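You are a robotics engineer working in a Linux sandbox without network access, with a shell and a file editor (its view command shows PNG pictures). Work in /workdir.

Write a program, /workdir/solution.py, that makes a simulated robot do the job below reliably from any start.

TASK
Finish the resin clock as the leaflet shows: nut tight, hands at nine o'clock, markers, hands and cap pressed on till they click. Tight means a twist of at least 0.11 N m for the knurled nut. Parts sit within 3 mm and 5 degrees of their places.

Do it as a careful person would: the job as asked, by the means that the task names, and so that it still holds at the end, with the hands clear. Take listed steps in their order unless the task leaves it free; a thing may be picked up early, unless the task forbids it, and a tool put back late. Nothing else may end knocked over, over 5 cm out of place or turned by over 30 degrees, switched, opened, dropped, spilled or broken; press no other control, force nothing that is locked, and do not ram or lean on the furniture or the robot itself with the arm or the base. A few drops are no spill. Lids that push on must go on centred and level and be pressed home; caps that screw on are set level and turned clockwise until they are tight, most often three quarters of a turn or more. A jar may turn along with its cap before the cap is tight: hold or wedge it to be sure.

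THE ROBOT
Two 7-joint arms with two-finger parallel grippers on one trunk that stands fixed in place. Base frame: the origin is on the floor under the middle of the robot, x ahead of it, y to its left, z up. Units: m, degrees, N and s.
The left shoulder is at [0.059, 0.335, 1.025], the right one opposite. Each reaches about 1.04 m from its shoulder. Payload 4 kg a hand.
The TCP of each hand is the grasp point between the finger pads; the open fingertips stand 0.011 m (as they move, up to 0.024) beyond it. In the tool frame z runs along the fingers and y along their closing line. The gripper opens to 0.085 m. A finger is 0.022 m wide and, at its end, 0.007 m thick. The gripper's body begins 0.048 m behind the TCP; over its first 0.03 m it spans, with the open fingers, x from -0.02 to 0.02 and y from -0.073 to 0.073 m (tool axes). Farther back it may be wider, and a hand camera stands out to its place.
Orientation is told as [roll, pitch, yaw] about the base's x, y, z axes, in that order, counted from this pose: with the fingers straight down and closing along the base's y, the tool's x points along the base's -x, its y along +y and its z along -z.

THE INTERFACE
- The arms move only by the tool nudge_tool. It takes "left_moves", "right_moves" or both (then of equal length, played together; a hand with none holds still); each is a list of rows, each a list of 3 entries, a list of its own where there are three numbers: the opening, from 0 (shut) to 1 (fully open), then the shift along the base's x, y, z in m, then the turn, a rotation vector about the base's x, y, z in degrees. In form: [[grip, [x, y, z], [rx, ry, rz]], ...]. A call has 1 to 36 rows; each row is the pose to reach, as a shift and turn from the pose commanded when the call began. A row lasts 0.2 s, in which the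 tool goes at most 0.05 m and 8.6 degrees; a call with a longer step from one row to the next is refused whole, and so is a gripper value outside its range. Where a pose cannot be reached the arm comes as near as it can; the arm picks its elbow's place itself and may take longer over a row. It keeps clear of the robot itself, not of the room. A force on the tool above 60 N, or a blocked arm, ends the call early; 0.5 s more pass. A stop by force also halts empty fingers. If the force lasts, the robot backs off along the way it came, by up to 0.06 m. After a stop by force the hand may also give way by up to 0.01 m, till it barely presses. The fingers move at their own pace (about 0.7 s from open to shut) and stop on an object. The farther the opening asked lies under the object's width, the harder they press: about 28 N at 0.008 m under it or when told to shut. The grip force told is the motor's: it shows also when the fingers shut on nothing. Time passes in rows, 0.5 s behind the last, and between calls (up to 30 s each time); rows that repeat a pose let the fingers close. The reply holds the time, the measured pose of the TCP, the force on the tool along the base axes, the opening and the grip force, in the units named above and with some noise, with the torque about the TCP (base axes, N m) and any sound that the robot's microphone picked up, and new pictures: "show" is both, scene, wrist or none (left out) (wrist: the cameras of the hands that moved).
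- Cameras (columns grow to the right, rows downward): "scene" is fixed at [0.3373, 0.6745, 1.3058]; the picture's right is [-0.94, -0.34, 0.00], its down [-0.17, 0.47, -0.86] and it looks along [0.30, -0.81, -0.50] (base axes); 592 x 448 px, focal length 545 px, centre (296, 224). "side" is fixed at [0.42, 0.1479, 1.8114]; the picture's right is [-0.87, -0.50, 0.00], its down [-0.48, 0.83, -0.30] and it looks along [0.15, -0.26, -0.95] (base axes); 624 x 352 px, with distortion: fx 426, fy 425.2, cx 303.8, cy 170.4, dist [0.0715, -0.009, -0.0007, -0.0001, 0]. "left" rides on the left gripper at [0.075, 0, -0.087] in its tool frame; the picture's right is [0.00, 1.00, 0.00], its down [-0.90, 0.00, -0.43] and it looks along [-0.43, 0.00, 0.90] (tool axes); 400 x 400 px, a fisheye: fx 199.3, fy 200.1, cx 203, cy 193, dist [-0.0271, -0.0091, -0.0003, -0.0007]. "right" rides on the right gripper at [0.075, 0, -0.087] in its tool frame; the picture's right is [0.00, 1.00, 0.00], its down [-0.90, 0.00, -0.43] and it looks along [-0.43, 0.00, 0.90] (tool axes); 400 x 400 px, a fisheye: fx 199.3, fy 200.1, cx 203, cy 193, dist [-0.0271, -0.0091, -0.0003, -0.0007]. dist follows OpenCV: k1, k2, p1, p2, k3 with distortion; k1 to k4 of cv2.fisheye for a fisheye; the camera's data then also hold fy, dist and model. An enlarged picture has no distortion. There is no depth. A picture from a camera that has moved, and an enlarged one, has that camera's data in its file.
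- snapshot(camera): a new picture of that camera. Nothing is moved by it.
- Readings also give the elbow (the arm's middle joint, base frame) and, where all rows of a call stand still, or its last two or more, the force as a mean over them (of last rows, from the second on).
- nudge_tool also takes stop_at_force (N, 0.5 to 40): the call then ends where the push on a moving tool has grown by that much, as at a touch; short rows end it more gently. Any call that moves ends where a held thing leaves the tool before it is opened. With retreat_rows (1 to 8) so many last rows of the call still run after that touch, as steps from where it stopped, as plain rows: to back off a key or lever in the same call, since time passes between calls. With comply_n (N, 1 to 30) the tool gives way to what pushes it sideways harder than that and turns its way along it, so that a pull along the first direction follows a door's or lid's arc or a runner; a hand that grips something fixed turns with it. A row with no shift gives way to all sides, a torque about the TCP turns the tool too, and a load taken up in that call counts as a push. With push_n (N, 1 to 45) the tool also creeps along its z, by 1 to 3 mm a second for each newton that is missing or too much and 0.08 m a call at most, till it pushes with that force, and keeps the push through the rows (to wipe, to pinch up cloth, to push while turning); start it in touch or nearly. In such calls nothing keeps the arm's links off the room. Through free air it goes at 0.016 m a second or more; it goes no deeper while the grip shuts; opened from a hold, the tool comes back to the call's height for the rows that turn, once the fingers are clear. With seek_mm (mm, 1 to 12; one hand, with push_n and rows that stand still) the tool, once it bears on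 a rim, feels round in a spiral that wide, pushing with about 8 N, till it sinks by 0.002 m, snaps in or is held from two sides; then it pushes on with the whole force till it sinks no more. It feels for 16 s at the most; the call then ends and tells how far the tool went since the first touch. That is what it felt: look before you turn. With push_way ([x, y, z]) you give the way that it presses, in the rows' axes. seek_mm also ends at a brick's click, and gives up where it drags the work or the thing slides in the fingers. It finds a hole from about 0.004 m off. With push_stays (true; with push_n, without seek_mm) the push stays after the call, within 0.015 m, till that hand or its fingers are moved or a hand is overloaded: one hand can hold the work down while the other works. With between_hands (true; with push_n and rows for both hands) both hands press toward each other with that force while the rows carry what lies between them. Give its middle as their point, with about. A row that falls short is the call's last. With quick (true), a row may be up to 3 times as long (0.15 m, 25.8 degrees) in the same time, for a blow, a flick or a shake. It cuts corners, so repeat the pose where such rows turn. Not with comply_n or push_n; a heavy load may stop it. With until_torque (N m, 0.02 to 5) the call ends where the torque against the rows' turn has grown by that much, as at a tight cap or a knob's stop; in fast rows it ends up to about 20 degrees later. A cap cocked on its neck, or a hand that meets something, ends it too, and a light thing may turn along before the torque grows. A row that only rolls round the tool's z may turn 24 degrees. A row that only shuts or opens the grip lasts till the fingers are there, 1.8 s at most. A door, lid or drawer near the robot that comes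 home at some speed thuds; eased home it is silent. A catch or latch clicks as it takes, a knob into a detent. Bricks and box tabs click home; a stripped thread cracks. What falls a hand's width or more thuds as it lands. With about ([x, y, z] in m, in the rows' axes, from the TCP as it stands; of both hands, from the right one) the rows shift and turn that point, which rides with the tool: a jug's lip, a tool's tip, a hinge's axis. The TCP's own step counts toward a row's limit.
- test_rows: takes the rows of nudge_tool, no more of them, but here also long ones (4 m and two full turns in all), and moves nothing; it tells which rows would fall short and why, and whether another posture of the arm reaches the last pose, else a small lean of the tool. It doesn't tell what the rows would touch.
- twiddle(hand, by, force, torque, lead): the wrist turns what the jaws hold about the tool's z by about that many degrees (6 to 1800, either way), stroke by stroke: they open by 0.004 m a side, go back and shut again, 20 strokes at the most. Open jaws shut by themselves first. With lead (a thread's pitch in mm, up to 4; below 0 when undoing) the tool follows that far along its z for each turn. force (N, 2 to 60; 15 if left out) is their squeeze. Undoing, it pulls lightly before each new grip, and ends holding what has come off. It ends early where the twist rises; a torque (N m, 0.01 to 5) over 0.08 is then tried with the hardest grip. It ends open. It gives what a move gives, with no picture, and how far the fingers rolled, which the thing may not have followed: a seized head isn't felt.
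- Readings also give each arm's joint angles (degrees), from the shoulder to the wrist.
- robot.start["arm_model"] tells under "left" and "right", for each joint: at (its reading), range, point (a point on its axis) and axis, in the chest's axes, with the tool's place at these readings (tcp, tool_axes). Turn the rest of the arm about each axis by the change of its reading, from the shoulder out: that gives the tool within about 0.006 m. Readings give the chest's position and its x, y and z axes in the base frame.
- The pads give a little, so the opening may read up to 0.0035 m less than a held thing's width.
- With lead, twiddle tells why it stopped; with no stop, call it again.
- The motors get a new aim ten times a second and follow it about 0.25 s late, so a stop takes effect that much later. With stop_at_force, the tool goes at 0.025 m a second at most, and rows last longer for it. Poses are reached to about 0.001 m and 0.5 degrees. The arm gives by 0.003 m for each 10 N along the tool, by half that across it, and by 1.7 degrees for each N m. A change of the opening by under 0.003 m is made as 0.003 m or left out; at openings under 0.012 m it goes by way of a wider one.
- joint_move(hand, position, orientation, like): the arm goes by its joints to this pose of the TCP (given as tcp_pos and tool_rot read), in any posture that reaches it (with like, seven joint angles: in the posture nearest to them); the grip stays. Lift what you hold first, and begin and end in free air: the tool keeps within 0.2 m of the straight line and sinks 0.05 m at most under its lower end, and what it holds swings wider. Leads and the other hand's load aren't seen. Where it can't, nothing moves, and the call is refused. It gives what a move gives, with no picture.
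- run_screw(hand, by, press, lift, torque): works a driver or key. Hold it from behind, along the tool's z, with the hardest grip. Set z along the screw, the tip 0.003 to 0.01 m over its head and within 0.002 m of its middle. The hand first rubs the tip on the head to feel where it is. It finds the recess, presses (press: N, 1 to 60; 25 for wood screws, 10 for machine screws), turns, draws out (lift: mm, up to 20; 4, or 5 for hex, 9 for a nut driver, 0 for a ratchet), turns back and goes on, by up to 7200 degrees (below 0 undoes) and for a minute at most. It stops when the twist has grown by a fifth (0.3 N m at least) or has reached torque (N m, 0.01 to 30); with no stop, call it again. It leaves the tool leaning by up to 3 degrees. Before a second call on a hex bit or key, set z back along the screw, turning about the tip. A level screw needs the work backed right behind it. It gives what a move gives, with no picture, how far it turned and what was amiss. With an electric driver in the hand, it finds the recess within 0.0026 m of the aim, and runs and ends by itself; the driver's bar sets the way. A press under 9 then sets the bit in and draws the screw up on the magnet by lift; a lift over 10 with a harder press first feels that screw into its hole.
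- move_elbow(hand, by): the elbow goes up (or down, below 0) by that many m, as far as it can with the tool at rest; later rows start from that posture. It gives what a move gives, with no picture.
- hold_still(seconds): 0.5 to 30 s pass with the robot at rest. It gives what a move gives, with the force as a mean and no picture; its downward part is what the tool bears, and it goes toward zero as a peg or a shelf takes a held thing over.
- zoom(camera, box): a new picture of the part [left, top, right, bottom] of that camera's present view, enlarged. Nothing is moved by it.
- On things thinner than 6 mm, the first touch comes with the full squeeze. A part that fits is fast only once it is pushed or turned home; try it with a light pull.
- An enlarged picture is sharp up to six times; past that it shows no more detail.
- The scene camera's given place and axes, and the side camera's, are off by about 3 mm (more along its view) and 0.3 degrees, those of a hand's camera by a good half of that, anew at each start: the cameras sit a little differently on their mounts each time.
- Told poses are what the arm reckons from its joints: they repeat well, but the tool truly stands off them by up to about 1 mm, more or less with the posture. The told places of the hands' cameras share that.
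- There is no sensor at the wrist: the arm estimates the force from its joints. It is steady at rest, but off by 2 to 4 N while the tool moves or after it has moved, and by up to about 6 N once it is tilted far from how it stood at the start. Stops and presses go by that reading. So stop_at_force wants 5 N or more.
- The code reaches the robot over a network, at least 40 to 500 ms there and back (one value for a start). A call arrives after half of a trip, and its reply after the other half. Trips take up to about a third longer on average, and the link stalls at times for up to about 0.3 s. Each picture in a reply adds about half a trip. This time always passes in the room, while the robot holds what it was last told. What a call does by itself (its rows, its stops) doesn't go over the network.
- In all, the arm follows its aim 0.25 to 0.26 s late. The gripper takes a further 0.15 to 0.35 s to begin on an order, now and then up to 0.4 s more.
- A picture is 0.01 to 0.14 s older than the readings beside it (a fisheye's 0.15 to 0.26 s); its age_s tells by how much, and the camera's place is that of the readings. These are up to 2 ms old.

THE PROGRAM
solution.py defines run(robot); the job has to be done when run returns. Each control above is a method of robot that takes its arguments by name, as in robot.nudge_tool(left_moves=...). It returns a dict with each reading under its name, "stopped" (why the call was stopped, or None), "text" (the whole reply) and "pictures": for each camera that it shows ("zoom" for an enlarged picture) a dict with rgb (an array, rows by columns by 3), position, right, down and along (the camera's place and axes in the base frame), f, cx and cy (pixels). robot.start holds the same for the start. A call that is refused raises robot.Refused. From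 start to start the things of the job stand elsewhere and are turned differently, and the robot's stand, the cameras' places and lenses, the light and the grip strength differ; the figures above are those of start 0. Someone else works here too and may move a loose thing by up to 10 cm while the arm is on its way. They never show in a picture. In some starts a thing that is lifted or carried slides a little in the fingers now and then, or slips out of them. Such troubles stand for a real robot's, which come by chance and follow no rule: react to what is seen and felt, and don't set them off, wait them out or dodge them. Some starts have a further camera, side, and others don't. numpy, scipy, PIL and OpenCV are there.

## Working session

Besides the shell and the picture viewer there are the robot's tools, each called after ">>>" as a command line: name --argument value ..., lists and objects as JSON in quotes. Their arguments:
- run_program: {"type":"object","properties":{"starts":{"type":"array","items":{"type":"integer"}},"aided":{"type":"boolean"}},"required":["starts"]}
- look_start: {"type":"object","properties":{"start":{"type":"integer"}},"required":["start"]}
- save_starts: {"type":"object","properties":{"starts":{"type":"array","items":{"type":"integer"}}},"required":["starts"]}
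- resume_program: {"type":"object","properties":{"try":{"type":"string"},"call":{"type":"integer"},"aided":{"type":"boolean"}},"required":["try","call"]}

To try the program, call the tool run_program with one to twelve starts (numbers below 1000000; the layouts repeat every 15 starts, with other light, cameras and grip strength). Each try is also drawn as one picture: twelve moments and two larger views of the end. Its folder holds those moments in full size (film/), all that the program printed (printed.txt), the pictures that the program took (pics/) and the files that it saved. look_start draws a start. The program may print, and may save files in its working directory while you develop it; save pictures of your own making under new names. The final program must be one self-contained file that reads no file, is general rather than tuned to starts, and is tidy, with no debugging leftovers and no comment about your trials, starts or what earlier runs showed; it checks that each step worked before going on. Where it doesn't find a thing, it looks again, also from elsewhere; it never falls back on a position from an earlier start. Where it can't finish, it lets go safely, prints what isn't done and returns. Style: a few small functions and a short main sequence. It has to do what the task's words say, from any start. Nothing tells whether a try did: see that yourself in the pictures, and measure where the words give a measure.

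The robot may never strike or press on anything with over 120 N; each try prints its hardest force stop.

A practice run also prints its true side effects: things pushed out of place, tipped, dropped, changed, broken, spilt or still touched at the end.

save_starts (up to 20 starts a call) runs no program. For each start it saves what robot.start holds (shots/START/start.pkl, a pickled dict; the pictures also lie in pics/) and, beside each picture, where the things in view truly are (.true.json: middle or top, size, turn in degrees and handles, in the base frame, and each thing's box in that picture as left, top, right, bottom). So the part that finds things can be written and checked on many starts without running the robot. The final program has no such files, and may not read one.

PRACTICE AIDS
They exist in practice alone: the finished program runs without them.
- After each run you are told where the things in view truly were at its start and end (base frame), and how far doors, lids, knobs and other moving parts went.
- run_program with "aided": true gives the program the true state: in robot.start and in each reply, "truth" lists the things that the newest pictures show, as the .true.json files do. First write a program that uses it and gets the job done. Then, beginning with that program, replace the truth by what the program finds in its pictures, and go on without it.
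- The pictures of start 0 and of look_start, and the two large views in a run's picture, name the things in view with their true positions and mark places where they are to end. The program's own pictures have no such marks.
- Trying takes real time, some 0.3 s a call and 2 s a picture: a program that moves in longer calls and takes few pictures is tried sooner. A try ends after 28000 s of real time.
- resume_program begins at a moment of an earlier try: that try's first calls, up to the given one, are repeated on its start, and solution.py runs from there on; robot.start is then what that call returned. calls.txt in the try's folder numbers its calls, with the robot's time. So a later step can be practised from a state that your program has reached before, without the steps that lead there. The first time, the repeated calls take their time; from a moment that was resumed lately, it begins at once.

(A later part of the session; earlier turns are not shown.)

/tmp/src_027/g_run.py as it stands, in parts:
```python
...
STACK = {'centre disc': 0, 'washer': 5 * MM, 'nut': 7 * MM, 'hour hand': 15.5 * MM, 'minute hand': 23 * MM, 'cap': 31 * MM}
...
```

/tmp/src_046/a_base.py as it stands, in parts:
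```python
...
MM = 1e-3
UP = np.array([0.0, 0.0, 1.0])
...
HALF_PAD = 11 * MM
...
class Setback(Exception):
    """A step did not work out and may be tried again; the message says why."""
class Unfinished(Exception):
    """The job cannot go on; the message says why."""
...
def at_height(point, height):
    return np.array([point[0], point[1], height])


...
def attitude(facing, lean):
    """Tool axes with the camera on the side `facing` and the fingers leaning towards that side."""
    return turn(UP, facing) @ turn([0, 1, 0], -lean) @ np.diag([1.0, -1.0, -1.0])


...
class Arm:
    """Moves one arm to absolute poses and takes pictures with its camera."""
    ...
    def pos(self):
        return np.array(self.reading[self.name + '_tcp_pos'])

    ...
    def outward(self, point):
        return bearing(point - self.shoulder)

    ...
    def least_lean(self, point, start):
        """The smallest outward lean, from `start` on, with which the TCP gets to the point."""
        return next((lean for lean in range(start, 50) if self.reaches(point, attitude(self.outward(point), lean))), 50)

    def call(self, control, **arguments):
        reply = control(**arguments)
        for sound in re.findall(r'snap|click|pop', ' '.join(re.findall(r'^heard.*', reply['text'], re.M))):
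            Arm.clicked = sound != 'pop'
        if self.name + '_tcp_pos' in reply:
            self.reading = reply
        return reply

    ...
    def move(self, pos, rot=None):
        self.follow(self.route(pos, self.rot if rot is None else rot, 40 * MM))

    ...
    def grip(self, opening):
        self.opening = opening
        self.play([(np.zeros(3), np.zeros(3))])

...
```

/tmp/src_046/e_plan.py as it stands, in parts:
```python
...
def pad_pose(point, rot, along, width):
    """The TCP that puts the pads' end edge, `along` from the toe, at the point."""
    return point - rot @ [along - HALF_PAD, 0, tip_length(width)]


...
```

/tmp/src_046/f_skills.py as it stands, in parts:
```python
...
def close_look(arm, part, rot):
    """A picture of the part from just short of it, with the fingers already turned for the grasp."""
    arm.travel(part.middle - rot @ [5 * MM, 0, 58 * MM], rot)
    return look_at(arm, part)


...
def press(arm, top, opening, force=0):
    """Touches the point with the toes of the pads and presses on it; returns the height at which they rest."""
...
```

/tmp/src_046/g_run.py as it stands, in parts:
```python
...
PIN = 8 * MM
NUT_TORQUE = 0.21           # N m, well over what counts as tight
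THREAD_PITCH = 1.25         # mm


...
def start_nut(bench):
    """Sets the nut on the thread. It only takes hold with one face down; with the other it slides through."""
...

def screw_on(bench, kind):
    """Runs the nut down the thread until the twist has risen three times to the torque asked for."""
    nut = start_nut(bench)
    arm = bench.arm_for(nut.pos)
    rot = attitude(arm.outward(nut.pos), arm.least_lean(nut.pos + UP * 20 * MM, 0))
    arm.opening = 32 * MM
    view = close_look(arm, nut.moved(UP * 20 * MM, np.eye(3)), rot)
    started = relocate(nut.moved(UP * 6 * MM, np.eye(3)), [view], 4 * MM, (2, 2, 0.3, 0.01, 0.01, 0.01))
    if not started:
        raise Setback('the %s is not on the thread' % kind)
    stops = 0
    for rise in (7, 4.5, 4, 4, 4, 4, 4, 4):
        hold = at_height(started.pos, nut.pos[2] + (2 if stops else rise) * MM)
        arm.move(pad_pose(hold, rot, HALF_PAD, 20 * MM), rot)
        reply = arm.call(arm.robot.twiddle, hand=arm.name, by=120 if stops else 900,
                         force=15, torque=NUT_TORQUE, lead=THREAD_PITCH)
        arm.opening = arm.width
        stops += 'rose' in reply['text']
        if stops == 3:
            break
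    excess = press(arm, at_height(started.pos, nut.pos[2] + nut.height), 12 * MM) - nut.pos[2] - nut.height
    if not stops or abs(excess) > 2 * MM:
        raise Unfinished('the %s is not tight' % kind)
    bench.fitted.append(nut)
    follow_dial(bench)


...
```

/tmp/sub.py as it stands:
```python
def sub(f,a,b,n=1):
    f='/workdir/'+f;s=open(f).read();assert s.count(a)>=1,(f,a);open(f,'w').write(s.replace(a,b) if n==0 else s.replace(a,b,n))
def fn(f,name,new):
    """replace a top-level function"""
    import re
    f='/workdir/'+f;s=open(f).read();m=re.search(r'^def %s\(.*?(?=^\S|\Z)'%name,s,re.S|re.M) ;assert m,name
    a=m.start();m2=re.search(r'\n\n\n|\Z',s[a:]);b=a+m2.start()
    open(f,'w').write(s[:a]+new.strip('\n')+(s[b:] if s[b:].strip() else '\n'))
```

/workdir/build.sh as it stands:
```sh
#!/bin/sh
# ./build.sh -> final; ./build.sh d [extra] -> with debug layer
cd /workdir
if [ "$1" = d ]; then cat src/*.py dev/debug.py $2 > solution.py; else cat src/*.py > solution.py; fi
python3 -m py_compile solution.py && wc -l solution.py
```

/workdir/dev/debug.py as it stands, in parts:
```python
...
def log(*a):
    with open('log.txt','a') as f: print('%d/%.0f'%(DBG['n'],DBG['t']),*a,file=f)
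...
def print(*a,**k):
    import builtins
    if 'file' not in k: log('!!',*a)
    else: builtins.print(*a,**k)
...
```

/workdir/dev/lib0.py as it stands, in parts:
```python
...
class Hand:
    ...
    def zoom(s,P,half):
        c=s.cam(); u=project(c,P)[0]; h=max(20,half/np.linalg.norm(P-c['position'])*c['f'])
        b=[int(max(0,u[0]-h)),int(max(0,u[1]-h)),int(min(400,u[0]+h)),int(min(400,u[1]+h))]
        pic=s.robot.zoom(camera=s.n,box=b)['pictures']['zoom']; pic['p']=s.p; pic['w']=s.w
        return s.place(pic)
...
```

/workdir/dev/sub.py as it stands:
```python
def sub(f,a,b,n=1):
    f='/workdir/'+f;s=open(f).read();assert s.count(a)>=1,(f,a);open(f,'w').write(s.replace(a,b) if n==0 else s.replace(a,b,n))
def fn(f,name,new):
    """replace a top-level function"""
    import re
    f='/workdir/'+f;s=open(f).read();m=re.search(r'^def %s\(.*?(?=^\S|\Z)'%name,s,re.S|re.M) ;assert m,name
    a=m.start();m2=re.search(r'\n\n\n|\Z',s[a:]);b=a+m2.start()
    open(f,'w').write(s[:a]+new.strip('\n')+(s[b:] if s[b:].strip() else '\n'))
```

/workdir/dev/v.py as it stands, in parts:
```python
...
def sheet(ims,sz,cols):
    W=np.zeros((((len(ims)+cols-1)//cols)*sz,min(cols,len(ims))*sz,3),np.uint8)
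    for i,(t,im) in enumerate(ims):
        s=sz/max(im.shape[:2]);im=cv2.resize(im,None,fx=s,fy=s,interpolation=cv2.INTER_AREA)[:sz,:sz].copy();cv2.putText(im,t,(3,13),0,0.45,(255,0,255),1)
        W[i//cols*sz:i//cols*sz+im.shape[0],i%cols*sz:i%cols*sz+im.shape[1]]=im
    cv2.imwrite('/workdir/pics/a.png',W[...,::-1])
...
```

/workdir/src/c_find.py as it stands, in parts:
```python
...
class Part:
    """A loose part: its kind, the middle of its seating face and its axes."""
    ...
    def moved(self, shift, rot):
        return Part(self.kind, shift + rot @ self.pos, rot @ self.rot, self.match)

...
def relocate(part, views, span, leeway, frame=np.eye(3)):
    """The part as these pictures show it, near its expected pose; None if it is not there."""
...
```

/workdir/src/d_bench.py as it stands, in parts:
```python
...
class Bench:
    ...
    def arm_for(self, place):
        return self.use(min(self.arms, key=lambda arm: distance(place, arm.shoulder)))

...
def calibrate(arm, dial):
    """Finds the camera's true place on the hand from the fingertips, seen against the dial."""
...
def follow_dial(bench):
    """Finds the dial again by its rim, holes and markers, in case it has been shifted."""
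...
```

```bash
cd /workdir; cat > solution.py <<'E'
def run(robot):
    s=robot.start
    h=min(('left','right'),key=lambda h:s[h+'_tcp_pos'][2])
    def show(tag,r):
        print(tag,'t',r['t'],*[(k,r[h+'_'+k]) for k in('tcp_pos','tool_rot','contact_force','ft_torque','grip_width','finger_force','joint angles')])
        print('    ',' | '.join(l for l in r['text'].split('\n') if not l.startswith(('t:','left_','right_','chest'))))
    show('start',s)
    r=robot.twiddle(hand=h,by=900,force=15,torque=.21,lead=1.25);show('a',r)
    robot.zoom(camera=h,box=[130,130,270,270])
    r=robot.twiddle(hand=h,by=120,force=15,torque=.21,lead=1.25);show('b',r)
    r=robot.twiddle(hand=h,by=120,force=15,torque=.15,lead=1.25);show('c',r)
    r=robot.twiddle(hand=h,by=120,force=60,torque=.21,lead=1.25);show('d',r)
    r=robot.twiddle(hand=h,by=120,force=15,torque=.12,lead=1.25);show('e',r)
    robot.zoom(camera=h,box=[130,130,270,270])
E
cp dev/final_v1.py /tmp/final_v1.py
```

```text
(no output)
```

>>> resume_program --try "049_start228" --call 719

```text
start 228: the program ran to its end; ended at 1517 s after 7 calls; force stops 0; side effects: none; picture: runs/050_start228/film.png
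truly, at the start (base frame, m): centre disc middle [0.785, 0.23, 0.762], turned -90.0 degrees; brass washer middle [0.785, 0.3, 0.761], turned -90.0 degrees; brass marker middle [0.655, -0.402, 0.75], turned -29.0 degrees; brass marker middle [0.589, -0.351, 0.762], turned -151.0 degrees; brass marker middle [0.601, -0.237, 0.762], turned 92.0 degrees; brass marker middle [0.574, -0.148, 0.762], turned -21.0 degrees; white marker middle [0.695, 0.225, 0.765], turned -90.0 degrees; white marker middle [0.695, 0.275, 0.765], turned -90.0 degrees; white marker middle [0.737, 0.294, 0.759], turned -168.0 degrees; white marker middle [0.654, 0.431, 0.747], turned 46.0 degrees; white marker middle [0.536, 0.235, 0.749], turned 99.0 degrees; white marker middle [0.591, 0.258, 0.759], turned -52.0 degrees; white marker middle [0.564, 0.302, 0.759], turned -54.0 degrees; white marker middle [0.606, 0.398, 0.759], turned -102.0 degrees; knurled nut middle [0.789, 0.443, 0.744], turned 14.0 degrees; hour hand middle [0.705, -0.224, 0.763], turned 90.0 degrees
truly, at the end (base frame, m): centre disc middle [0.73, 0.021, 0.776], turned -105.0 degrees; brass washer middle [0.73, 0.02, 0.78], turned -119.0 degrees; brass marker middle [0.839, 0.02, 0.776], turned 57.0 degrees; brass marker middle [0.73, -0.088, 0.776], turned -129.0 degrees; brass marker middle [0.731, 0.128, 0.776], turned 80.0 degrees; brass marker middle [0.623, 0.02, 0.776], turned -9.0 degrees; white marker middle [0.824, 0.074, 0.775], turned -99.0 degrees; white marker middle [0.785, 0.114, 0.775], turned -102.0 degrees; white marker middle [0.637, 0.074, 0.775], turned 100.0 degrees; white marker middle [0.637, -0.034, 0.775], turned 42.0 degrees; white marker middle [0.677, 0.114, 0.775], turned 73.0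 degrees; white marker middle [0.824, -0.034, 0.775], turned 92.0 degrees; white marker middle [0.784, -0.073, 0.775], turned 88.0 degrees; white marker middle [0.676, -0.073, 0.775], turned 93.0 degrees; knurled nut middle [0.731, 0.02, 0.785], turned 139.0 degrees; hour hand middle [0.705, -0.224, 0.763], turned 90.0 degrees
start t 1418.6 ('tcp_pos', [0.7289, 0.0216, 0.8087]) ('tool_rot', [-0.1, 5.0, 155.0]) ('contact_force', [-0.4, -2.2, -1.2]) ('ft_torque', [0.31, -0.08, 0.1]) ('grip_width', 0.0324) ('finger_force', 0.1) ('joint angles', [24.8, 71.2, 0.6, 26.8, -0.6, 77.1, 0.5])
     left joints allow a turn about the tool's z of: [180.0, -180.0]
a t 1469.1 ('tcp_pos', [0.7289, 0.0218, 0.8086]) ('tool_rot', [-3.5, 3.3, 108.9]) ('contact_force', [0.2, -2.6, -2.2]) ('ft_torque', [0.52, -0.04, 0.15]) ('grip_width', 0.0313) ('finger_force', 0.0) ('joint angles', [23.7, 71.7, -4.9, 25.8, 4.9, 77.8, 45.1])
     fingers rolled: 451.0 | strokes: 6 | stopped: the twist at the wrist rose to the torque asked for
b t 1481.4 ('tcp_pos', [0.729, 0.0223, 0.8083]) ('tool_rot', [-3.3, 2.9, 104.2]) ('contact_force', [-0.8, -2.0, -0.5]) ('ft_torque', [0.26, -0.14, 0.07]) ('grip_width', 0.0313) ('finger_force', 0.1) ('joint angles', [23.5, 72.4, -5.6, 24.4, 5.2, 79.0, 49.9])
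     fingers rolled: 2.0 | strokes: 2 | stopped: the twist at the wrist rose to the torque asked for
c t 1492.6 ('tcp_pos', [0.7291, 0.0224, 0.8086]) ('tool_rot', [-2.9, 2.8, 103.2]) ('contact_force', [-0.9, -2.3, -2.3]) ('ft_torque', [0.25, -0.08, 0.13]) ('grip_width', 0.0313) ('finger_force', 0.0) ('joint angles', [23.4, 73.0, -5.8, 22.9, 5.2, 80.2, 51.1])
     fingers rolled: 1.0 | strokes: 2 | stopped: the twist at the wrist rose to the torque asked for
d t 1505.1 ('tcp_pos', [0.7293, 0.0224, 0.8091]) ('tool_rot', [-2.7, 2.9, 101.3]) ('contact_force', [-0.8, -2.6, -1.2]) ('ft_torque', [0.3, -0.17, 0.1]) ('grip_width', 0.0313) ('finger_force', 0.0) ('joint angles', [23.2, 73.2, -6.2, 22.4, 5.2, 80.6, 53.2])
     fingers rolled: 2.0 | strokes: 2 | stopped: the twist at the wrist rose to the torque asked for
e t 1516.3 ('tcp_pos', [0.7294, 0.0223, 0.8094]) ('tool_rot', [-2.6, 3.0, 101.1]) ('contact_force', [0.5, -2.4, -0.9]) ('ft_torque', [0.2, 0.11, 0.01]) ('grip_width', 0.0313) ('finger_force', 0.1) ('joint angles', [23.2, 73.4, -6.2, 22.0, 5.2, 80.9, 53.4])
     fingers rolled: 0.0 | strokes: 2 | stopped: the twist at the wrist rose to the torque asked for
```

```bash
cd /workdir; cat > solution.py <<'E'
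import numpy as np,time
from scipy.spatial.transform import Rotation as R
def run(robot):
    s=robot.start;h='left';last=[s]
    def rot(r): return R.from_euler('xyz',r[h+'_tool_rot'],degrees=True)
    def show(tag,r):
        last[0]=r
        print(tag,r['t'],*[r[h+'_'+k] for k in('tcp_pos','tool_rot','ft_torque')],' | '.join(l for l in r['text'].split('\n') if not l.startswith(('t:','left','right_','chest'))))
    def back(dz=0):
        r=last[0];d=np.array(s[h+'_tcp_pos'])+[0,0,dz]-r[h+'_tcp_pos'];w=(rot(s)*rot(r).inv()).as_rotvec(degrees=True);n=int(np.linalg.norm(w)/7.5)+1
        last[0]=robot.nudge_tool(left_moves=[[.37,list(map(float,d*min(i,n)/n)),list(map(float,w*min(i,n)/n))] for i in range(1,n+3)])
    def tw(tag,by,force,torque): show('%s %s'%(tag,(by,force,torque)),robot.twiddle(hand=h,by=by,force=force,torque=torque,lead=1.25))
    time.sleep(.02)
    tw('a',900,15,.21);back()
    tw('b',900,15,.21);back()
    tw('c',300,15,.26);back()
    tw('d',120,15,.21);back()
    tw('e',120,15,.3);back()
    tw('f',120,15,.16)
E
```

```text
(no output)
```

>>> resume_program --try "049_start228" --call 719

```text
start 228: the program ran to its end; ended at 1541 s after 11 calls; force stops 0; side effects: none; picture: runs/051_start228/film.png
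truly, at the start (base frame, m): centre disc middle [0.785, 0.23, 0.762], turned -90.0 degrees; brass washer middle [0.785, 0.3, 0.761], turned -90.0 degrees; brass marker middle [0.655, -0.402, 0.75], turned -29.0 degrees; brass marker middle [0.589, -0.351, 0.762], turned -151.0 degrees; brass marker middle [0.601, -0.237, 0.762], turned 92.0 degrees; brass marker middle [0.574, -0.148, 0.762], turned -21.0 degrees; white marker middle [0.695, 0.225, 0.765], turned -90.0 degrees; white marker middle [0.695, 0.275, 0.765], turned -90.0 degrees; white marker middle [0.737, 0.294, 0.759], turned -168.0 degrees; white marker middle [0.654, 0.431, 0.747], turned 46.0 degrees; white marker middle [0.536, 0.235, 0.749], turned 99.0 degrees; white marker middle [0.591, 0.258, 0.759], turned -52.0 degrees; white marker middle [0.564, 0.302, 0.759], turned -54.0 degrees; white marker middle [0.606, 0.398, 0.759], turned -102.0 degrees; knurled nut middle [0.789, 0.443, 0.744], turned 14.0 degrees; hour hand middle [0.705, -0.224, 0.763], turned 90.0 degrees
truly, at the end (base frame, m): centre disc middle [0.73, 0.02, 0.776], turned -106.0 degrees; brass washer middle [0.73, 0.02, 0.78], turned -120.0 degrees; brass marker middle [0.838, 0.019, 0.776], turned 57.0 degrees; brass marker middle [0.73, -0.088, 0.776], turned -129.0 degrees; brass marker middle [0.731, 0.128, 0.776], turned 80.0 degrees; brass marker middle [0.622, 0.02, 0.776], turned -9.0 degrees; white marker middle [0.824, 0.073, 0.775], turned -100.0 degrees; white marker middle [0.785, 0.113, 0.775], turned -103.0 degrees; white marker middle [0.637, 0.074, 0.775], turned 100.0 degrees; white marker middle [0.636, -0.034, 0.775], turned 42.0 degrees; white marker middle [0.677, 0.114, 0.775], turned 73.0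 degrees; white marker middle [0.824, -0.035, 0.775], turned 92.0 degrees; white marker middle [0.784, -0.074, 0.775], turned 87.0 degrees; white marker middle [0.676, -0.073, 0.775], turned 92.0 degrees; knurled nut middle [0.73, 0.02, 0.785], turned 138.0 degrees; hour hand middle [0.705, -0.224, 0.763], turned 90.0 degrees
a (900, 15, 0.21) 1462.8 [0.729, 0.0205, 0.8135] [-1.5, 5.5, 135.9] [0.0, -0.13, 0.14] fingers rolled: 430.0 | strokes: 4 | stopped: the grip shut on nothing
b (900, 15, 0.21) 1476.4 [0.728, 0.021, 0.8086] [-0.9, 4.8, 144.0] [0.41, 0.08, 0.18] fingers rolled: 2.0 | strokes: 2 | stopped: the twist at the wrist rose to the torque asked for
c (300, 15, 0.26) 1489.6 [0.728, 0.021, 0.8093] [-1.6, 4.8, 138.0] [0.13, -0.12, 0.0] fingers rolled: 11.0 | strokes: 2 | stopped: the twist at the wrist rose to the torque asked for
d (120, 15, 0.21) 1503.4 [0.7283, 0.021, 0.8087] [-1.4, 4.9, 138.1] [0.47, -0.09, 0.22] fingers rolled: 2.0 | strokes: 2 | stopped: the twist at the wrist rose to the torque asked for
e (120, 15, 0.3) 1522.8 [0.7269, 0.0211, 0.8151] [-3.5, -3.1, 27.6] [0.29, 0.06, 0.2] fingers rolled: 120.0 | strokes: 3
f (120, 15, 0.16) 1540.6 [0.7287, 0.0208, 0.8089] [-1.2, 5.4, 138.2] [0.28, 0.08, 0.06] fingers rolled: 16.0 | strokes: 2 | stopped: the twist at the wrist rose to the torque asked for
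```

```bash
cd /workdir; cat > /tmp/ed.py <<'E'
exec(open('/workdir/dev/sub.py').read())
f='src/g_run.py'
sub(f,'''NUT_TORQUE = 0.21           # N m, well over what counts as tight
THREAD_PITCH = 1.25         # mm
''','''NUT_TORQUES = 0.21, 0.21, 0.18, 0.15    # N m, all well over what counts as tight; less if the fingers slip
NUT_OPENING = 32 * MM
THREAD_PITCH = 1.25                     # mm
''')
fn(f,'screw_on','''
def twist_nut(arm, hold, rot, degrees, torque):
    """Turns the nut with the pads' ends at `hold`; returns whether the twist rose to the torque."""
    arm.move(pad_pose(hold, rot, HALF_PAD, 20 * MM), rot)
    reply = arm.call(arm.robot.twiddle, hand=arm.name, by=degrees, force=15, torque=torque, lead=THREAD_PITCH)
    arm.grip(NUT_OPENING)
    return 'rose' in reply['text']


def tighten(arm, nut, excess):
    """Runs the nut down from `excess` above its seat, until it sits there and twice resists the torque asked for."""
    rot = attitude(arm.outward(nut.pos), arm.least_lean(nut.pos + UP * 20 * MM, 0))
    for torque in NUT_TORQUES:
        arm.opening = NUT_OPENING
        view = close_look(arm, nut.moved(UP * 20 * MM, np.eye(3)), rot)
        found = relocate(nut.moved(UP * excess, np.eye(3)), [view], 4 * MM, (2, 2, 0.3, 0.01, 0.01, 0.01))
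        if not found and excess > 5 * MM:
            raise Setback('the nut is not on the thread')
        nut.pos = at_height((found or nut).pos, nut.pos[2])
        for rise in np.array([7, 4.5, 4]) * MM:
            if rise < excess + 3.3 * MM and twist_nut(arm, nut.pos + UP * rise, rot, 900, torque):
                break
        resisted = [twist_nut(arm, nut.pos + UP * 2 * MM, rot, 120, torque) for _ in range(2)]
        excess = press(arm, nut.pos + UP * nut.height, 12 * MM) - nut.pos[2] - nut.height
        if all(resisted) and abs(excess) < 2 * MM:
            return
    raise Unfinished('the nut is not tight')


def screw_on(bench, _):
    nut = start_nut(bench)
    tighten(bench.arm_for(nut.pos), nut, 6 * MM)
    bench.fitted.append(nut)
    follow_dial(bench)
''')
E
python3 /tmp/ed.py; awk 'length>120' src/*.py
cat > dev/e5.py <<'E'

def experiment(robot):
    import time;time.sleep(.02)
    r=robot.twiddle(hand='left',by=900,force=15,torque=.21,lead=1.25);log('width',r['left_grip_width'],r['left_tcp_pos'])
    robot.start.update(r);robot.start['pictures']={h:robot.snapshot(camera=h)['pictures'][h] for h in('left','right')}
    arm=Arm(robot,'left');dial=np.array([.7303,.0205,.774]);arm.cruise=dial[2]+.08;arm.grip(NUT_OPENING)
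    calibrate(arm,dial)
    nut=Part('nut',dial+UP*STACK['nut'],np.eye(3))
    tighten(arm,nut,0.9*MM);log('done',nut.pos*1000)
E
./build.sh d dev/e5.py
```

```text
1867 solution.py
```

>>> resume_program --try "049_start228" --call 719

```text
start 228: the program ran to its end; ended at 1537 s after 35 calls; force stops 0; side effects: none; picture: runs/052_start228/film.png
truly, at the start (base frame, m): centre disc middle [0.785, 0.23, 0.762], turned -90.0 degrees; brass washer middle [0.785, 0.3, 0.761], turned -90.0 degrees; brass marker middle [0.655, -0.402, 0.75], turned -29.0 degrees; brass marker middle [0.589, -0.351, 0.762], turned -151.0 degrees; brass marker middle [0.601, -0.237, 0.762], turned 92.0 degrees; brass marker middle [0.574, -0.148, 0.762], turned -21.0 degrees; white marker middle [0.695, 0.225, 0.765], turned -90.0 degrees; white marker middle [0.695, 0.275, 0.765], turned -90.0 degrees; white marker middle [0.737, 0.294, 0.759], turned -168.0 degrees; white marker middle [0.654, 0.431, 0.747], turned 46.0 degrees; white marker middle [0.536, 0.235, 0.749], turned 99.0 degrees; white marker middle [0.591, 0.258, 0.759], turned -52.0 degrees; white marker middle [0.564, 0.302, 0.759], turned -54.0 degrees; white marker middle [0.606, 0.398, 0.759], turned -102.0 degrees; knurled nut middle [0.789, 0.443, 0.744], turned 14.0 degrees; hour hand middle [0.705, -0.224, 0.763], turned 90.0 degrees
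truly, at the end (base frame, m): centre disc middle [0.729, 0.021, 0.776], turned -105.0 degrees; brass washer middle [0.729, 0.02, 0.78], turned -119.0 degrees; brass marker middle [0.838, 0.02, 0.776], turned 57.0 degrees; brass marker middle [0.729, -0.088, 0.776], turned -129.0 degrees; brass marker middle [0.73, 0.128, 0.776], turned 80.0 degrees; brass marker middle [0.622, 0.02, 0.776], turned -9.0 degrees; white marker middle [0.823, 0.074, 0.775], turned -99.0 degrees; white marker middle [0.784, 0.114, 0.775], turned -102.0 degrees; white marker middle [0.636, 0.074, 0.775], turned 100.0 degrees; white marker middle [0.636, -0.034, 0.775], turned 42.0 degrees; white marker middle [0.676, 0.114, 0.775], turned 73.0 degrees; white marker middle [0.823, -0.034, 0.775], turned 92.0 degrees; white marker middle [0.784, -0.073, 0.775], turned 87.0 degrees; white marker middle [0.676, -0.073, 0.775], turned 93.0 degrees; knurled nut middle [0.73, 0.02, 0.785], turned 141.0 degrees; hour hand middle [0.705, -0.224, 0.763], turned 90.0 degrees
```

```bash
cd /workdir; cut -c1-220 runs/052_start228/log.txt; ./build.sh; cp solution.py dev/final_v2.py
```

```text
1/1463     ~ twiddle fingers rolled: 430.0 | strokes: 4 | stopped: the grip shut on nothing
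1/1463 width 0.005 [0.729, 0.0205, 0.8135]
2/1463     ~ snapshot taken
3/1463     ~ snapshot taken
20/1484   relocate nut [729.9  19.9 782.1]U m0.68 shift [-0.4 -0.6  0.2] turn 0.0 truth:none
22/1498     ~ twiddle fingers rolled: 2.0 | strokes: 2 | stopped: the twist at the wrist rose to the torque asked for
25/1512     ~ twiddle fingers rolled: 11.0 | strokes: 2 | stopped: the twist at the wrist rose to the torque asked for
28/1526     ~ twiddle fingers rolled: 2.0 | strokes: 2 | stopped: the twist at the wrist rose to the torque asked for
35/1537   press 0 excess -0.5 
35/1537 done [729.9  19.9 781.0]
35/1537 real 171 s, cpu 1, rss 124
1724 solution.py
```

```bash
cd /workdir; cmp solution.py dev/final_v2.py && grep -c -i -E "debug|truth|pickle" solution.py
```

```text
0
```

>>> run_program --starts '[230,231,232,233,234,235]'

```text
start 230: the program ran to its end; ended at 1928 s after 1043 calls; force stops 0; side effects: none; picture: runs/053_start230/film.png
truly, at the start (base frame, m): centre disc middle [0.785, 0.13, 0.762], turned -90.0 degrees; brass washer middle [0.785, 0.2, 0.761], turned -90.0 degrees; brass marker middle [0.563, -0.498, 0.75], turned -176.0 degrees; brass marker middle [0.653, -0.383, 0.762], turned -170.0 degrees; brass marker middle [0.604, -0.277, 0.762], turned 83.0 degrees; brass marker middle [0.531, -0.239, 0.75], turned -135.0 degrees; white marker middle [0.695, 0.125, 0.765], turned -90.0 degrees; white marker middle [0.695, 0.175, 0.765], turned -90.0 degrees; white marker middle [0.749, 0.242, 0.759], turned 2.0 degrees; white marker middle [0.759, 0.305, 0.759], turned 101.0 degrees; white marker middle [0.572, 0.128, 0.759], turned -66.0 degrees; white marker middle [0.592, 0.194, 0.759], turned -117.0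 degrees; white marker middle [0.66, 0.24, 0.759], turned 0.0 degrees; white marker middle [0.61, 0.345, 0.749], turned -24.0 degrees; knurled nut middle [0.751, 0.39, 0.744], turned 20.0 degrees; hour hand middle [0.705, -0.324, 0.763], turned 90.0 degrees
truly, at the end (base frame, m): centre disc middle [0.731, -0.081, 0.776], turned -104.0 degrees; brass washer middle [0.731, -0.08, 0.78], turned -121.0 degrees; brass marker middle [0.623, -0.08, 0.776], turned -99.0 degrees; brass marker middle [0.839, -0.08, 0.776], turned -153.0 degrees; brass marker middle [0.731, 0.028, 0.776], turned 142.0 degrees; brass marker middle [0.731, -0.188, 0.776], turned -124.0 degrees; white marker middle [0.785, -0.174, 0.775], turned -155.0 degrees; white marker middle [0.785, 0.013, 0.775], turned -100.0 degrees; white marker middle [0.677, -0.174, 0.775], turned 124.0 degrees; white marker middle [0.637, -0.134, 0.775], turned 135.0 degrees; white marker middle [0.824, -0.134, 0.775], turned 76.0 degrees; white marker middle [0.637, -0.026, 0.775], turned 40.0 degrees; white marker middle [0.677, 0.013, 0.775], turned 142.0 degrees; white marker middle [0.824, -0.026, 0.775], turned -138.0 degrees; knurled nut middle [0.731, -0.08, 0.785], turned -56.0 degrees; hour hand middle [0.73, -0.058, 0.793], turned -90.0 degrees
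brass marker: the brass marker has moved; trying again
white marker: the white marker does not click home; trying again
white marker: stopped in row 6 (left hand): the held thing left the tool; the commanded pose is now the measured one; trying again
hour hand: stopped in row 7 (right hand): the held thing left the tool; the commanded pose is now the measured one; trying again
The clock is finished.

start 231: the program ran to its end; ended at 1579 s after 864 calls; force stops 0; side effects: none; picture: runs/053_start231/film.png
truly, at the start (base frame, m): centre disc middle [0.785, 0.03, 0.762], turned -90.0 degrees; brass washer middle [0.785, 0.1, 0.761], turned -90.0 degrees; brass marker middle [0.56, -0.548, 0.762], turned -132.0 degrees; brass marker middle [0.573, -0.503, 0.762], turned 175.0 degrees; brass marker middle [0.557, -0.431, 0.762], turned -110.0 degrees; brass marker middle [0.568, -0.309, 0.762], turned 61.0 degrees; white marker middle [0.695, 0.025, 0.765], turned -90.0 degrees; white marker middle [0.673, 0.063, 0.759], turned 98.0 degrees; white marker middle [0.665, 0.122, 0.759], turned -61.0 degrees; white marker middle [0.695, 0.175, 0.765], turned -90.0 degrees; white marker middle [0.535, -0.044, 0.749], turned -102.0 degrees; white marker middle [0.656, 0.04, 0.759], turned -69.0 degrees; white marker middle [0.604, 0.113, 0.759], turned -94.0 degrees; white marker middle [0.58, 0.203, 0.759], turned 100.0 degrees; knurled nut middle [0.757, 0.196, 0.756], turned -159.0 degrees; hour hand middle [0.705, -0.424, 0.763], turned 90.0 degrees
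truly, at the end (base frame, m): centre disc middle [0.73, -0.18, 0.776], turned -108.0 degrees; brass washer middle [0.73, -0.18, 0.78], turned -131.0 degrees; brass marker middle [0.731, -0.072, 0.776], turned -88.0 degrees; brass marker middle [0.623, -0.18, 0.776], turned -152.0 degrees; brass marker middle [0.73, -0.288, 0.776], turned -95.0 degrees; brass marker middle [0.839, -0.18, 0.776], turned 70.0 degrees; white marker middle [0.637, -0.126, 0.775], turned -102.0 degrees; white marker middle [0.824, -0.126, 0.775], turned 172.0 degrees; white marker middle [0.676, -0.274, 0.775], turned 81.0 degrees; white marker middle [0.677, -0.086, 0.775], turned -110.0 degrees; white marker middle [0.785, -0.087, 0.775], turned -20.0 degrees; white marker middle [0.637, -0.234, 0.775], turned -150.0 degrees; white marker middle [0.824, -0.234, 0.775], turned 88.0 degrees; white marker middle [0.784, -0.274, 0.775], turned 106.0 degrees; knurled nut middle [0.731, -0.18, 0.785], turned 152.0 degrees; hour hand middle [0.73, -0.158, 0.793], turned -89.0 degrees
The clock is finished.

start 232: the program ran to its end; ended at 2033 s after 955 calls; force stops 0; side effects: none; picture: runs/053_start232/film.png
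truly, at the start (base frame, m): centre disc middle [0.785, 0.03, 0.762], turned -90.0 degrees; brass washer middle [0.785, 0.1, 0.761], turned -90.0 degrees; brass marker middle [0.58, -0.627, 0.75], turned -48.0 degrees; brass marker middle [0.586, -0.482, 0.762], turned 120.0 degrees; brass marker middle [0.515, -0.425, 0.75], turned 8.0 degrees; brass marker middle [0.507, -0.358, 0.75], turned -83.0 degrees; white marker middle [0.695, 0.025, 0.765], turned -90.0 degrees; white marker middle [0.661, 0.046, 0.759], turned 112.0 degrees; white marker middle [0.739, 0.113, 0.759], turned -136.0 degrees; white marker middle [0.73, 0.17, 0.759], turned -26.0 degrees; white marker middle [0.615, -0.025, 0.759], turned 8.0 degrees; white marker middle [0.63, 0.075, 0.765], turned -90.0 degrees; white marker middle [0.556, 0.114, 0.759], turned -71.0 degrees; white marker middle [0.563, 0.177, 0.759], turned -9.0 degrees; knurled nut middle [0.78, 0.214, 0.756], turned 154.0 degrees; hour hand middle [0.705, -0.424, 0.763], turned 90.0 degrees
truly, at the end (base frame, m): centre disc middle [0.73, -0.181, 0.776], turned -108.0 degrees; brass washer middle [0.731, -0.18, 0.78], turned -131.0 degrees; brass marker middle [0.731, -0.288, 0.776], turned 20.0 degrees; brass marker middle [0.839, -0.18, 0.776], turned 46.0 degrees; brass marker middle [0.623, -0.18, 0.776], turned 111.0 degrees; brass marker middle [0.731, -0.072, 0.776], turned -124.0 degrees; white marker middle [0.637, -0.126, 0.775], turned -103.0 degrees; white marker middle [0.677, -0.274, 0.775], turned 121.0 degrees; white marker middle [0.637, -0.234, 0.775], turned 70.0 degrees; white marker middle [0.824, -0.126, 0.775], turned 75.0 degrees; white marker middle [0.785, -0.086, 0.775], turned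 -91.0 degrees; white marker middle [0.677, -0.086, 0.775], turned -100.0 degrees; white marker middle [0.824, -0.234, 0.775], turned 77.0 degrees; white marker middle [0.785, -0.273, 0.775], turned 68.0 degrees; knurled nut middle [0.731, -0.18, 0.785], turned 109.0 degrees; hour hand middle [0.73, -0.158, 0.793], turned -90.0 degrees
brass marker: the brass marker has moved; trying again
The clock is finished.

start 233: the program ran to its end; ended at 1929 s after 882 calls; force stops 0; side effects: none; picture: runs/053_start233/film.png
truly, at the start (base frame, m): centre disc middle [0.785, 0.08, 0.762], turned -90.0 degrees; brass washer middle [0.785, 0.15, 0.761], turned -90.0 degrees; brass marker middle [0.59, -0.451, 0.762], turned -139.0 degrees; brass marker middle [0.63, -0.435, 0.766], turned -90.0 degrees; brass marker middle [0.567, -0.366, 0.762], turned 28.0 degrees; brass marker middle [0.58, -0.323, 0.762], turned -150.0 degrees; white marker middle [0.695, 0.075, 0.765], turned -90.0 degrees; white marker middle [0.72, 0.133, 0.759], turned 108.0 degrees; white marker middle [0.723, 0.182, 0.759], turned -168.0 degrees; white marker middle [0.67, 0.319, 0.749], turned 157.0 degrees; white marker middle [0.604, 0.054, 0.759], turned 16.0 degrees; white marker middle [0.649, 0.131, 0.759], turned -10.0 degrees; white marker middle [0.577, 0.2, 0.759], turned 84.0 degrees; white marker middle [0.58, 0.237, 0.759], turned 36.0 degrees; knurled nut middle [0.785, 0.241, 0.756], turned 57.0 degrees; hour hand middle [0.705, -0.374, 0.763], turned 90.0 degrees
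truly, at the end (base frame, m): centre disc middle [0.73, -0.13, 0.776], turned -107.0 degrees; brass washer middle [0.73, -0.129, 0.78], turned -128.0 degrees; brass marker middle [0.623, -0.13, 0.776], turned -106.0 degrees; brass marker middle [0.731, -0.022, 0.776], turned -55.0 degrees; brass marker middle [0.731, -0.238, 0.776], turned 40.0 degrees; brass marker middle [0.839, -0.13, 0.776], turned -136.0 degrees; white marker middle [0.677, -0.036, 0.775], turned -99.0 degrees; white marker middle [0.637, -0.076, 0.775], turned 138.0 degrees; white marker middle [0.824, -0.076, 0.775], turned 88.0 degrees; white marker middle [0.637, -0.184, 0.775], turned -116.0 degrees; white marker middle [0.677, -0.223, 0.775], turned 121.0 degrees; white marker middle [0.785, -0.036, 0.775], turned 104.0 degrees; white marker middle [0.785, -0.223, 0.775], turned 121.0 degrees; white marker middle [0.824, -0.184, 0.775], turned 127.0 degrees; knurled nut middle [0.731, -0.13, 0.785], turned 14.0 degrees; hour hand middle [0.73, -0.108, 0.793], turned -89.0 degrees
The clock is finished.

start 234: the program ran to its end; ended at 1673 s after 799 calls; force stops 0; side effects: none; picture: runs/053_start234/film.png
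truly, at the start (base frame, m): centre disc middle [0.785, 0.13, 0.762], turned -90.0 degrees; brass washer middle [0.785, 0.2, 0.761], turned -90.0 degrees; brass marker middle [0.553, -0.453, 0.762], turned 167.0 degrees; brass marker middle [0.56, -0.416, 0.762], turned 75.0 degrees; brass marker middle [0.553, -0.341, 0.762], turned 9.0 degrees; brass marker middle [0.607, -0.243, 0.762], turned -71.0 degrees; white marker middle [0.695, 0.125, 0.765], turned -90.0 degrees; white marker middle [0.66, 0.153, 0.759], turned -14.0 degrees; white marker middle [0.727, 0.204, 0.759], turned -90.0 degrees; white marker middle [0.669, 0.317, 0.759], turned -169.0 degrees; white marker middle [0.521, 0.08, 0.747], turned 139.0 degrees; white marker middle [0.54, 0.152, 0.75], turned -79.0 degrees; white marker middle [0.63, 0.225, 0.765], turned -90.0 degrees; white marker middle [0.625, 0.339, 0.747], turned -136.0 degrees; knurled nut middle [0.784, 0.293, 0.756], turned -126.0 degrees; hour hand middle [0.705, -0.324, 0.763], turned 90.0 degrees
truly, at the end (base frame, m): centre disc middle [0.731, -0.08, 0.776], turned -104.0 degrees; brass washer middle [0.731, -0.08, 0.78], turned -122.0 degrees; brass marker middle [0.623, -0.08, 0.776], turned -157.0 degrees; brass marker middle [0.839, -0.08, 0.776], turned 63.0 degrees; brass marker middle [0.73, -0.188, 0.776], turned 22.0 degrees; brass marker middle [0.731, 0.028, 0.776], turned -13.0 degrees; white marker middle [0.677, 0.014, 0.775], turned -99.0 degrees; white marker middle [0.637, -0.026, 0.775], turned 86.0 degrees; white marker middle [0.637, -0.134, 0.775], turned 88.0 degrees; white marker middle [0.676, -0.173, 0.775], turned 85.0 degrees; white marker middle [0.785, -0.173, 0.775], turned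 -67.0 degrees; white marker middle [0.824, -0.026, 0.775], turned -157.0 degrees; white marker middle [0.785, 0.014, 0.775], turned -103.0 degrees; white marker middle [0.824, -0.134, 0.775], turned 115.0 degrees; knurled nut middle [0.731, -0.08, 0.785], turned -170.0 degrees; hour hand middle [0.73, -0.058, 0.793], turned -88.0 degrees
The clock is finished.

start 235: the program ran to its end; ended at 1613 s after 878 calls; force stops 0; side effects: none; picture: runs/053_start235/film.png
truly, at the start (base frame, m): centre disc middle [0.785, 0.08, 0.762], turned -90.0 degrees; brass washer middle [0.785, 0.15, 0.761], turned -90.0 degrees; brass marker middle [0.66, -0.481, 0.762], turned -78.0 degrees; brass marker middle [0.575, -0.415, 0.762], turned 169.0 degrees; brass marker middle [0.59, -0.379, 0.762], turned 2.0 degrees; brass marker middle [0.56, -0.283, 0.762], turned -173.0 degrees; white marker middle [0.695, 0.075, 0.765], turned -90.0 degrees; white marker middle [0.695, 0.125, 0.765], turned -90.0 degrees; white marker middle [0.722, 0.179, 0.759], turned -76.0 degrees; white marker middle [0.695, 0.225, 0.765], turned -90.0 degrees; white marker middle [0.569, 0.015, 0.759], turned -159.0 degrees; white marker middle [0.656, 0.107, 0.759], turned -74.0 degrees; white marker middle [0.563, 0.149, 0.759], turned 78.0 degrees; white marker middle [0.66, 0.23, 0.759], turned 135.0 degrees; knurled nut middle [0.732, 0.216, 0.756], turned -13.0 degrees; hour hand middle [0.705, -0.374, 0.763], turned 90.0 degrees
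truly, at the end (base frame, m): centre disc middle [0.73, -0.131, 0.776], turned -107.0 degrees; brass washer middle [0.731, -0.131, 0.78], turned -127.0 degrees; brass marker middle [0.73, -0.022, 0.776], turned -107.0 degrees; brass marker middle [0.838, -0.13, 0.776], turned 152.0 degrees; brass marker middle [0.622, -0.13, 0.776], turned 27.0 degrees; brass marker middle [0.731, -0.238, 0.776], turned -170.0 degrees; white marker middle [0.637, -0.076, 0.775], turned -103.0 degrees; white marker middle [0.676, -0.037, 0.775], turned -103.0 degrees; white marker middle [0.784, -0.037, 0.775], turned 12.0 degrees; white marker middle [0.677, -0.224, 0.775], turned -128.0 degrees; white marker middle [0.824, -0.184, 0.775], turned 83.0 degrees; white marker middle [0.637, -0.184, 0.775], turned 82.0 degrees; white marker middle [0.785, -0.224, 0.775], turned 120.0 degrees; white marker middle [0.824, -0.076, 0.775], turned 146.0 degrees; knurled nut middle [0.73, -0.13, 0.785], turned -55.0 degrees; hour hand middle [0.73, -0.108, 0.793], turned -89.0 degrees
white marker: stopped in row 13 (left hand): the held thing left the tool; the commanded pose is now the measured one; trying again
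The clock is finished.
```

```bash
cd /workdir; ls runs/053_start230/pics | tail -4; ls runs/053_start230/film; cat > dev/fin.py <<'E'
import sys,json,os;A=sys.argv[1:];sys.argv=['x']
exec(open('/workdir/dev/v.py').read().split("if __name__")[0])
ims=[]
for d in sorted(sum((glob.glob('/workdir/runs/%s*'%a) for a in A),[])):
    P=sorted(glob.glob(d+'/pics/*.png'),key=lambda p:int(os.path.basename(p).split('_')[0]))
    im=cv2.imread(P[-1])[...,::-1].copy();ims.append((os.path.basename(d),im))
sheet(ims,330,4)
print(open(P[-1][:-4]+'.json').read()[:400])
E
python3 dev/fin.py 049 053
```

```text
997_zoom.json
997_zoom.png
999_zoom.json
999_zoom.png
00_0s.png
01_52s.png
02_99s.png
03_166s.png
04_270s.png
05_420s.png
06_679s.png
07_844s.png
08_1038s.png
09_1278s.png
10_1642s.png
11_1928s.png
{"position": [0.7529, -0.1308, 0.9983], "right": [0.2795, -0.9601, -0.0031], "down": [-0.9461, -0.2759, 0.1695], "along": [-0.1636, -0.0444, -0.9855], "f": 436.3, "cx": 199.8, "cy": 292.2, "age_s": 0.188}
```

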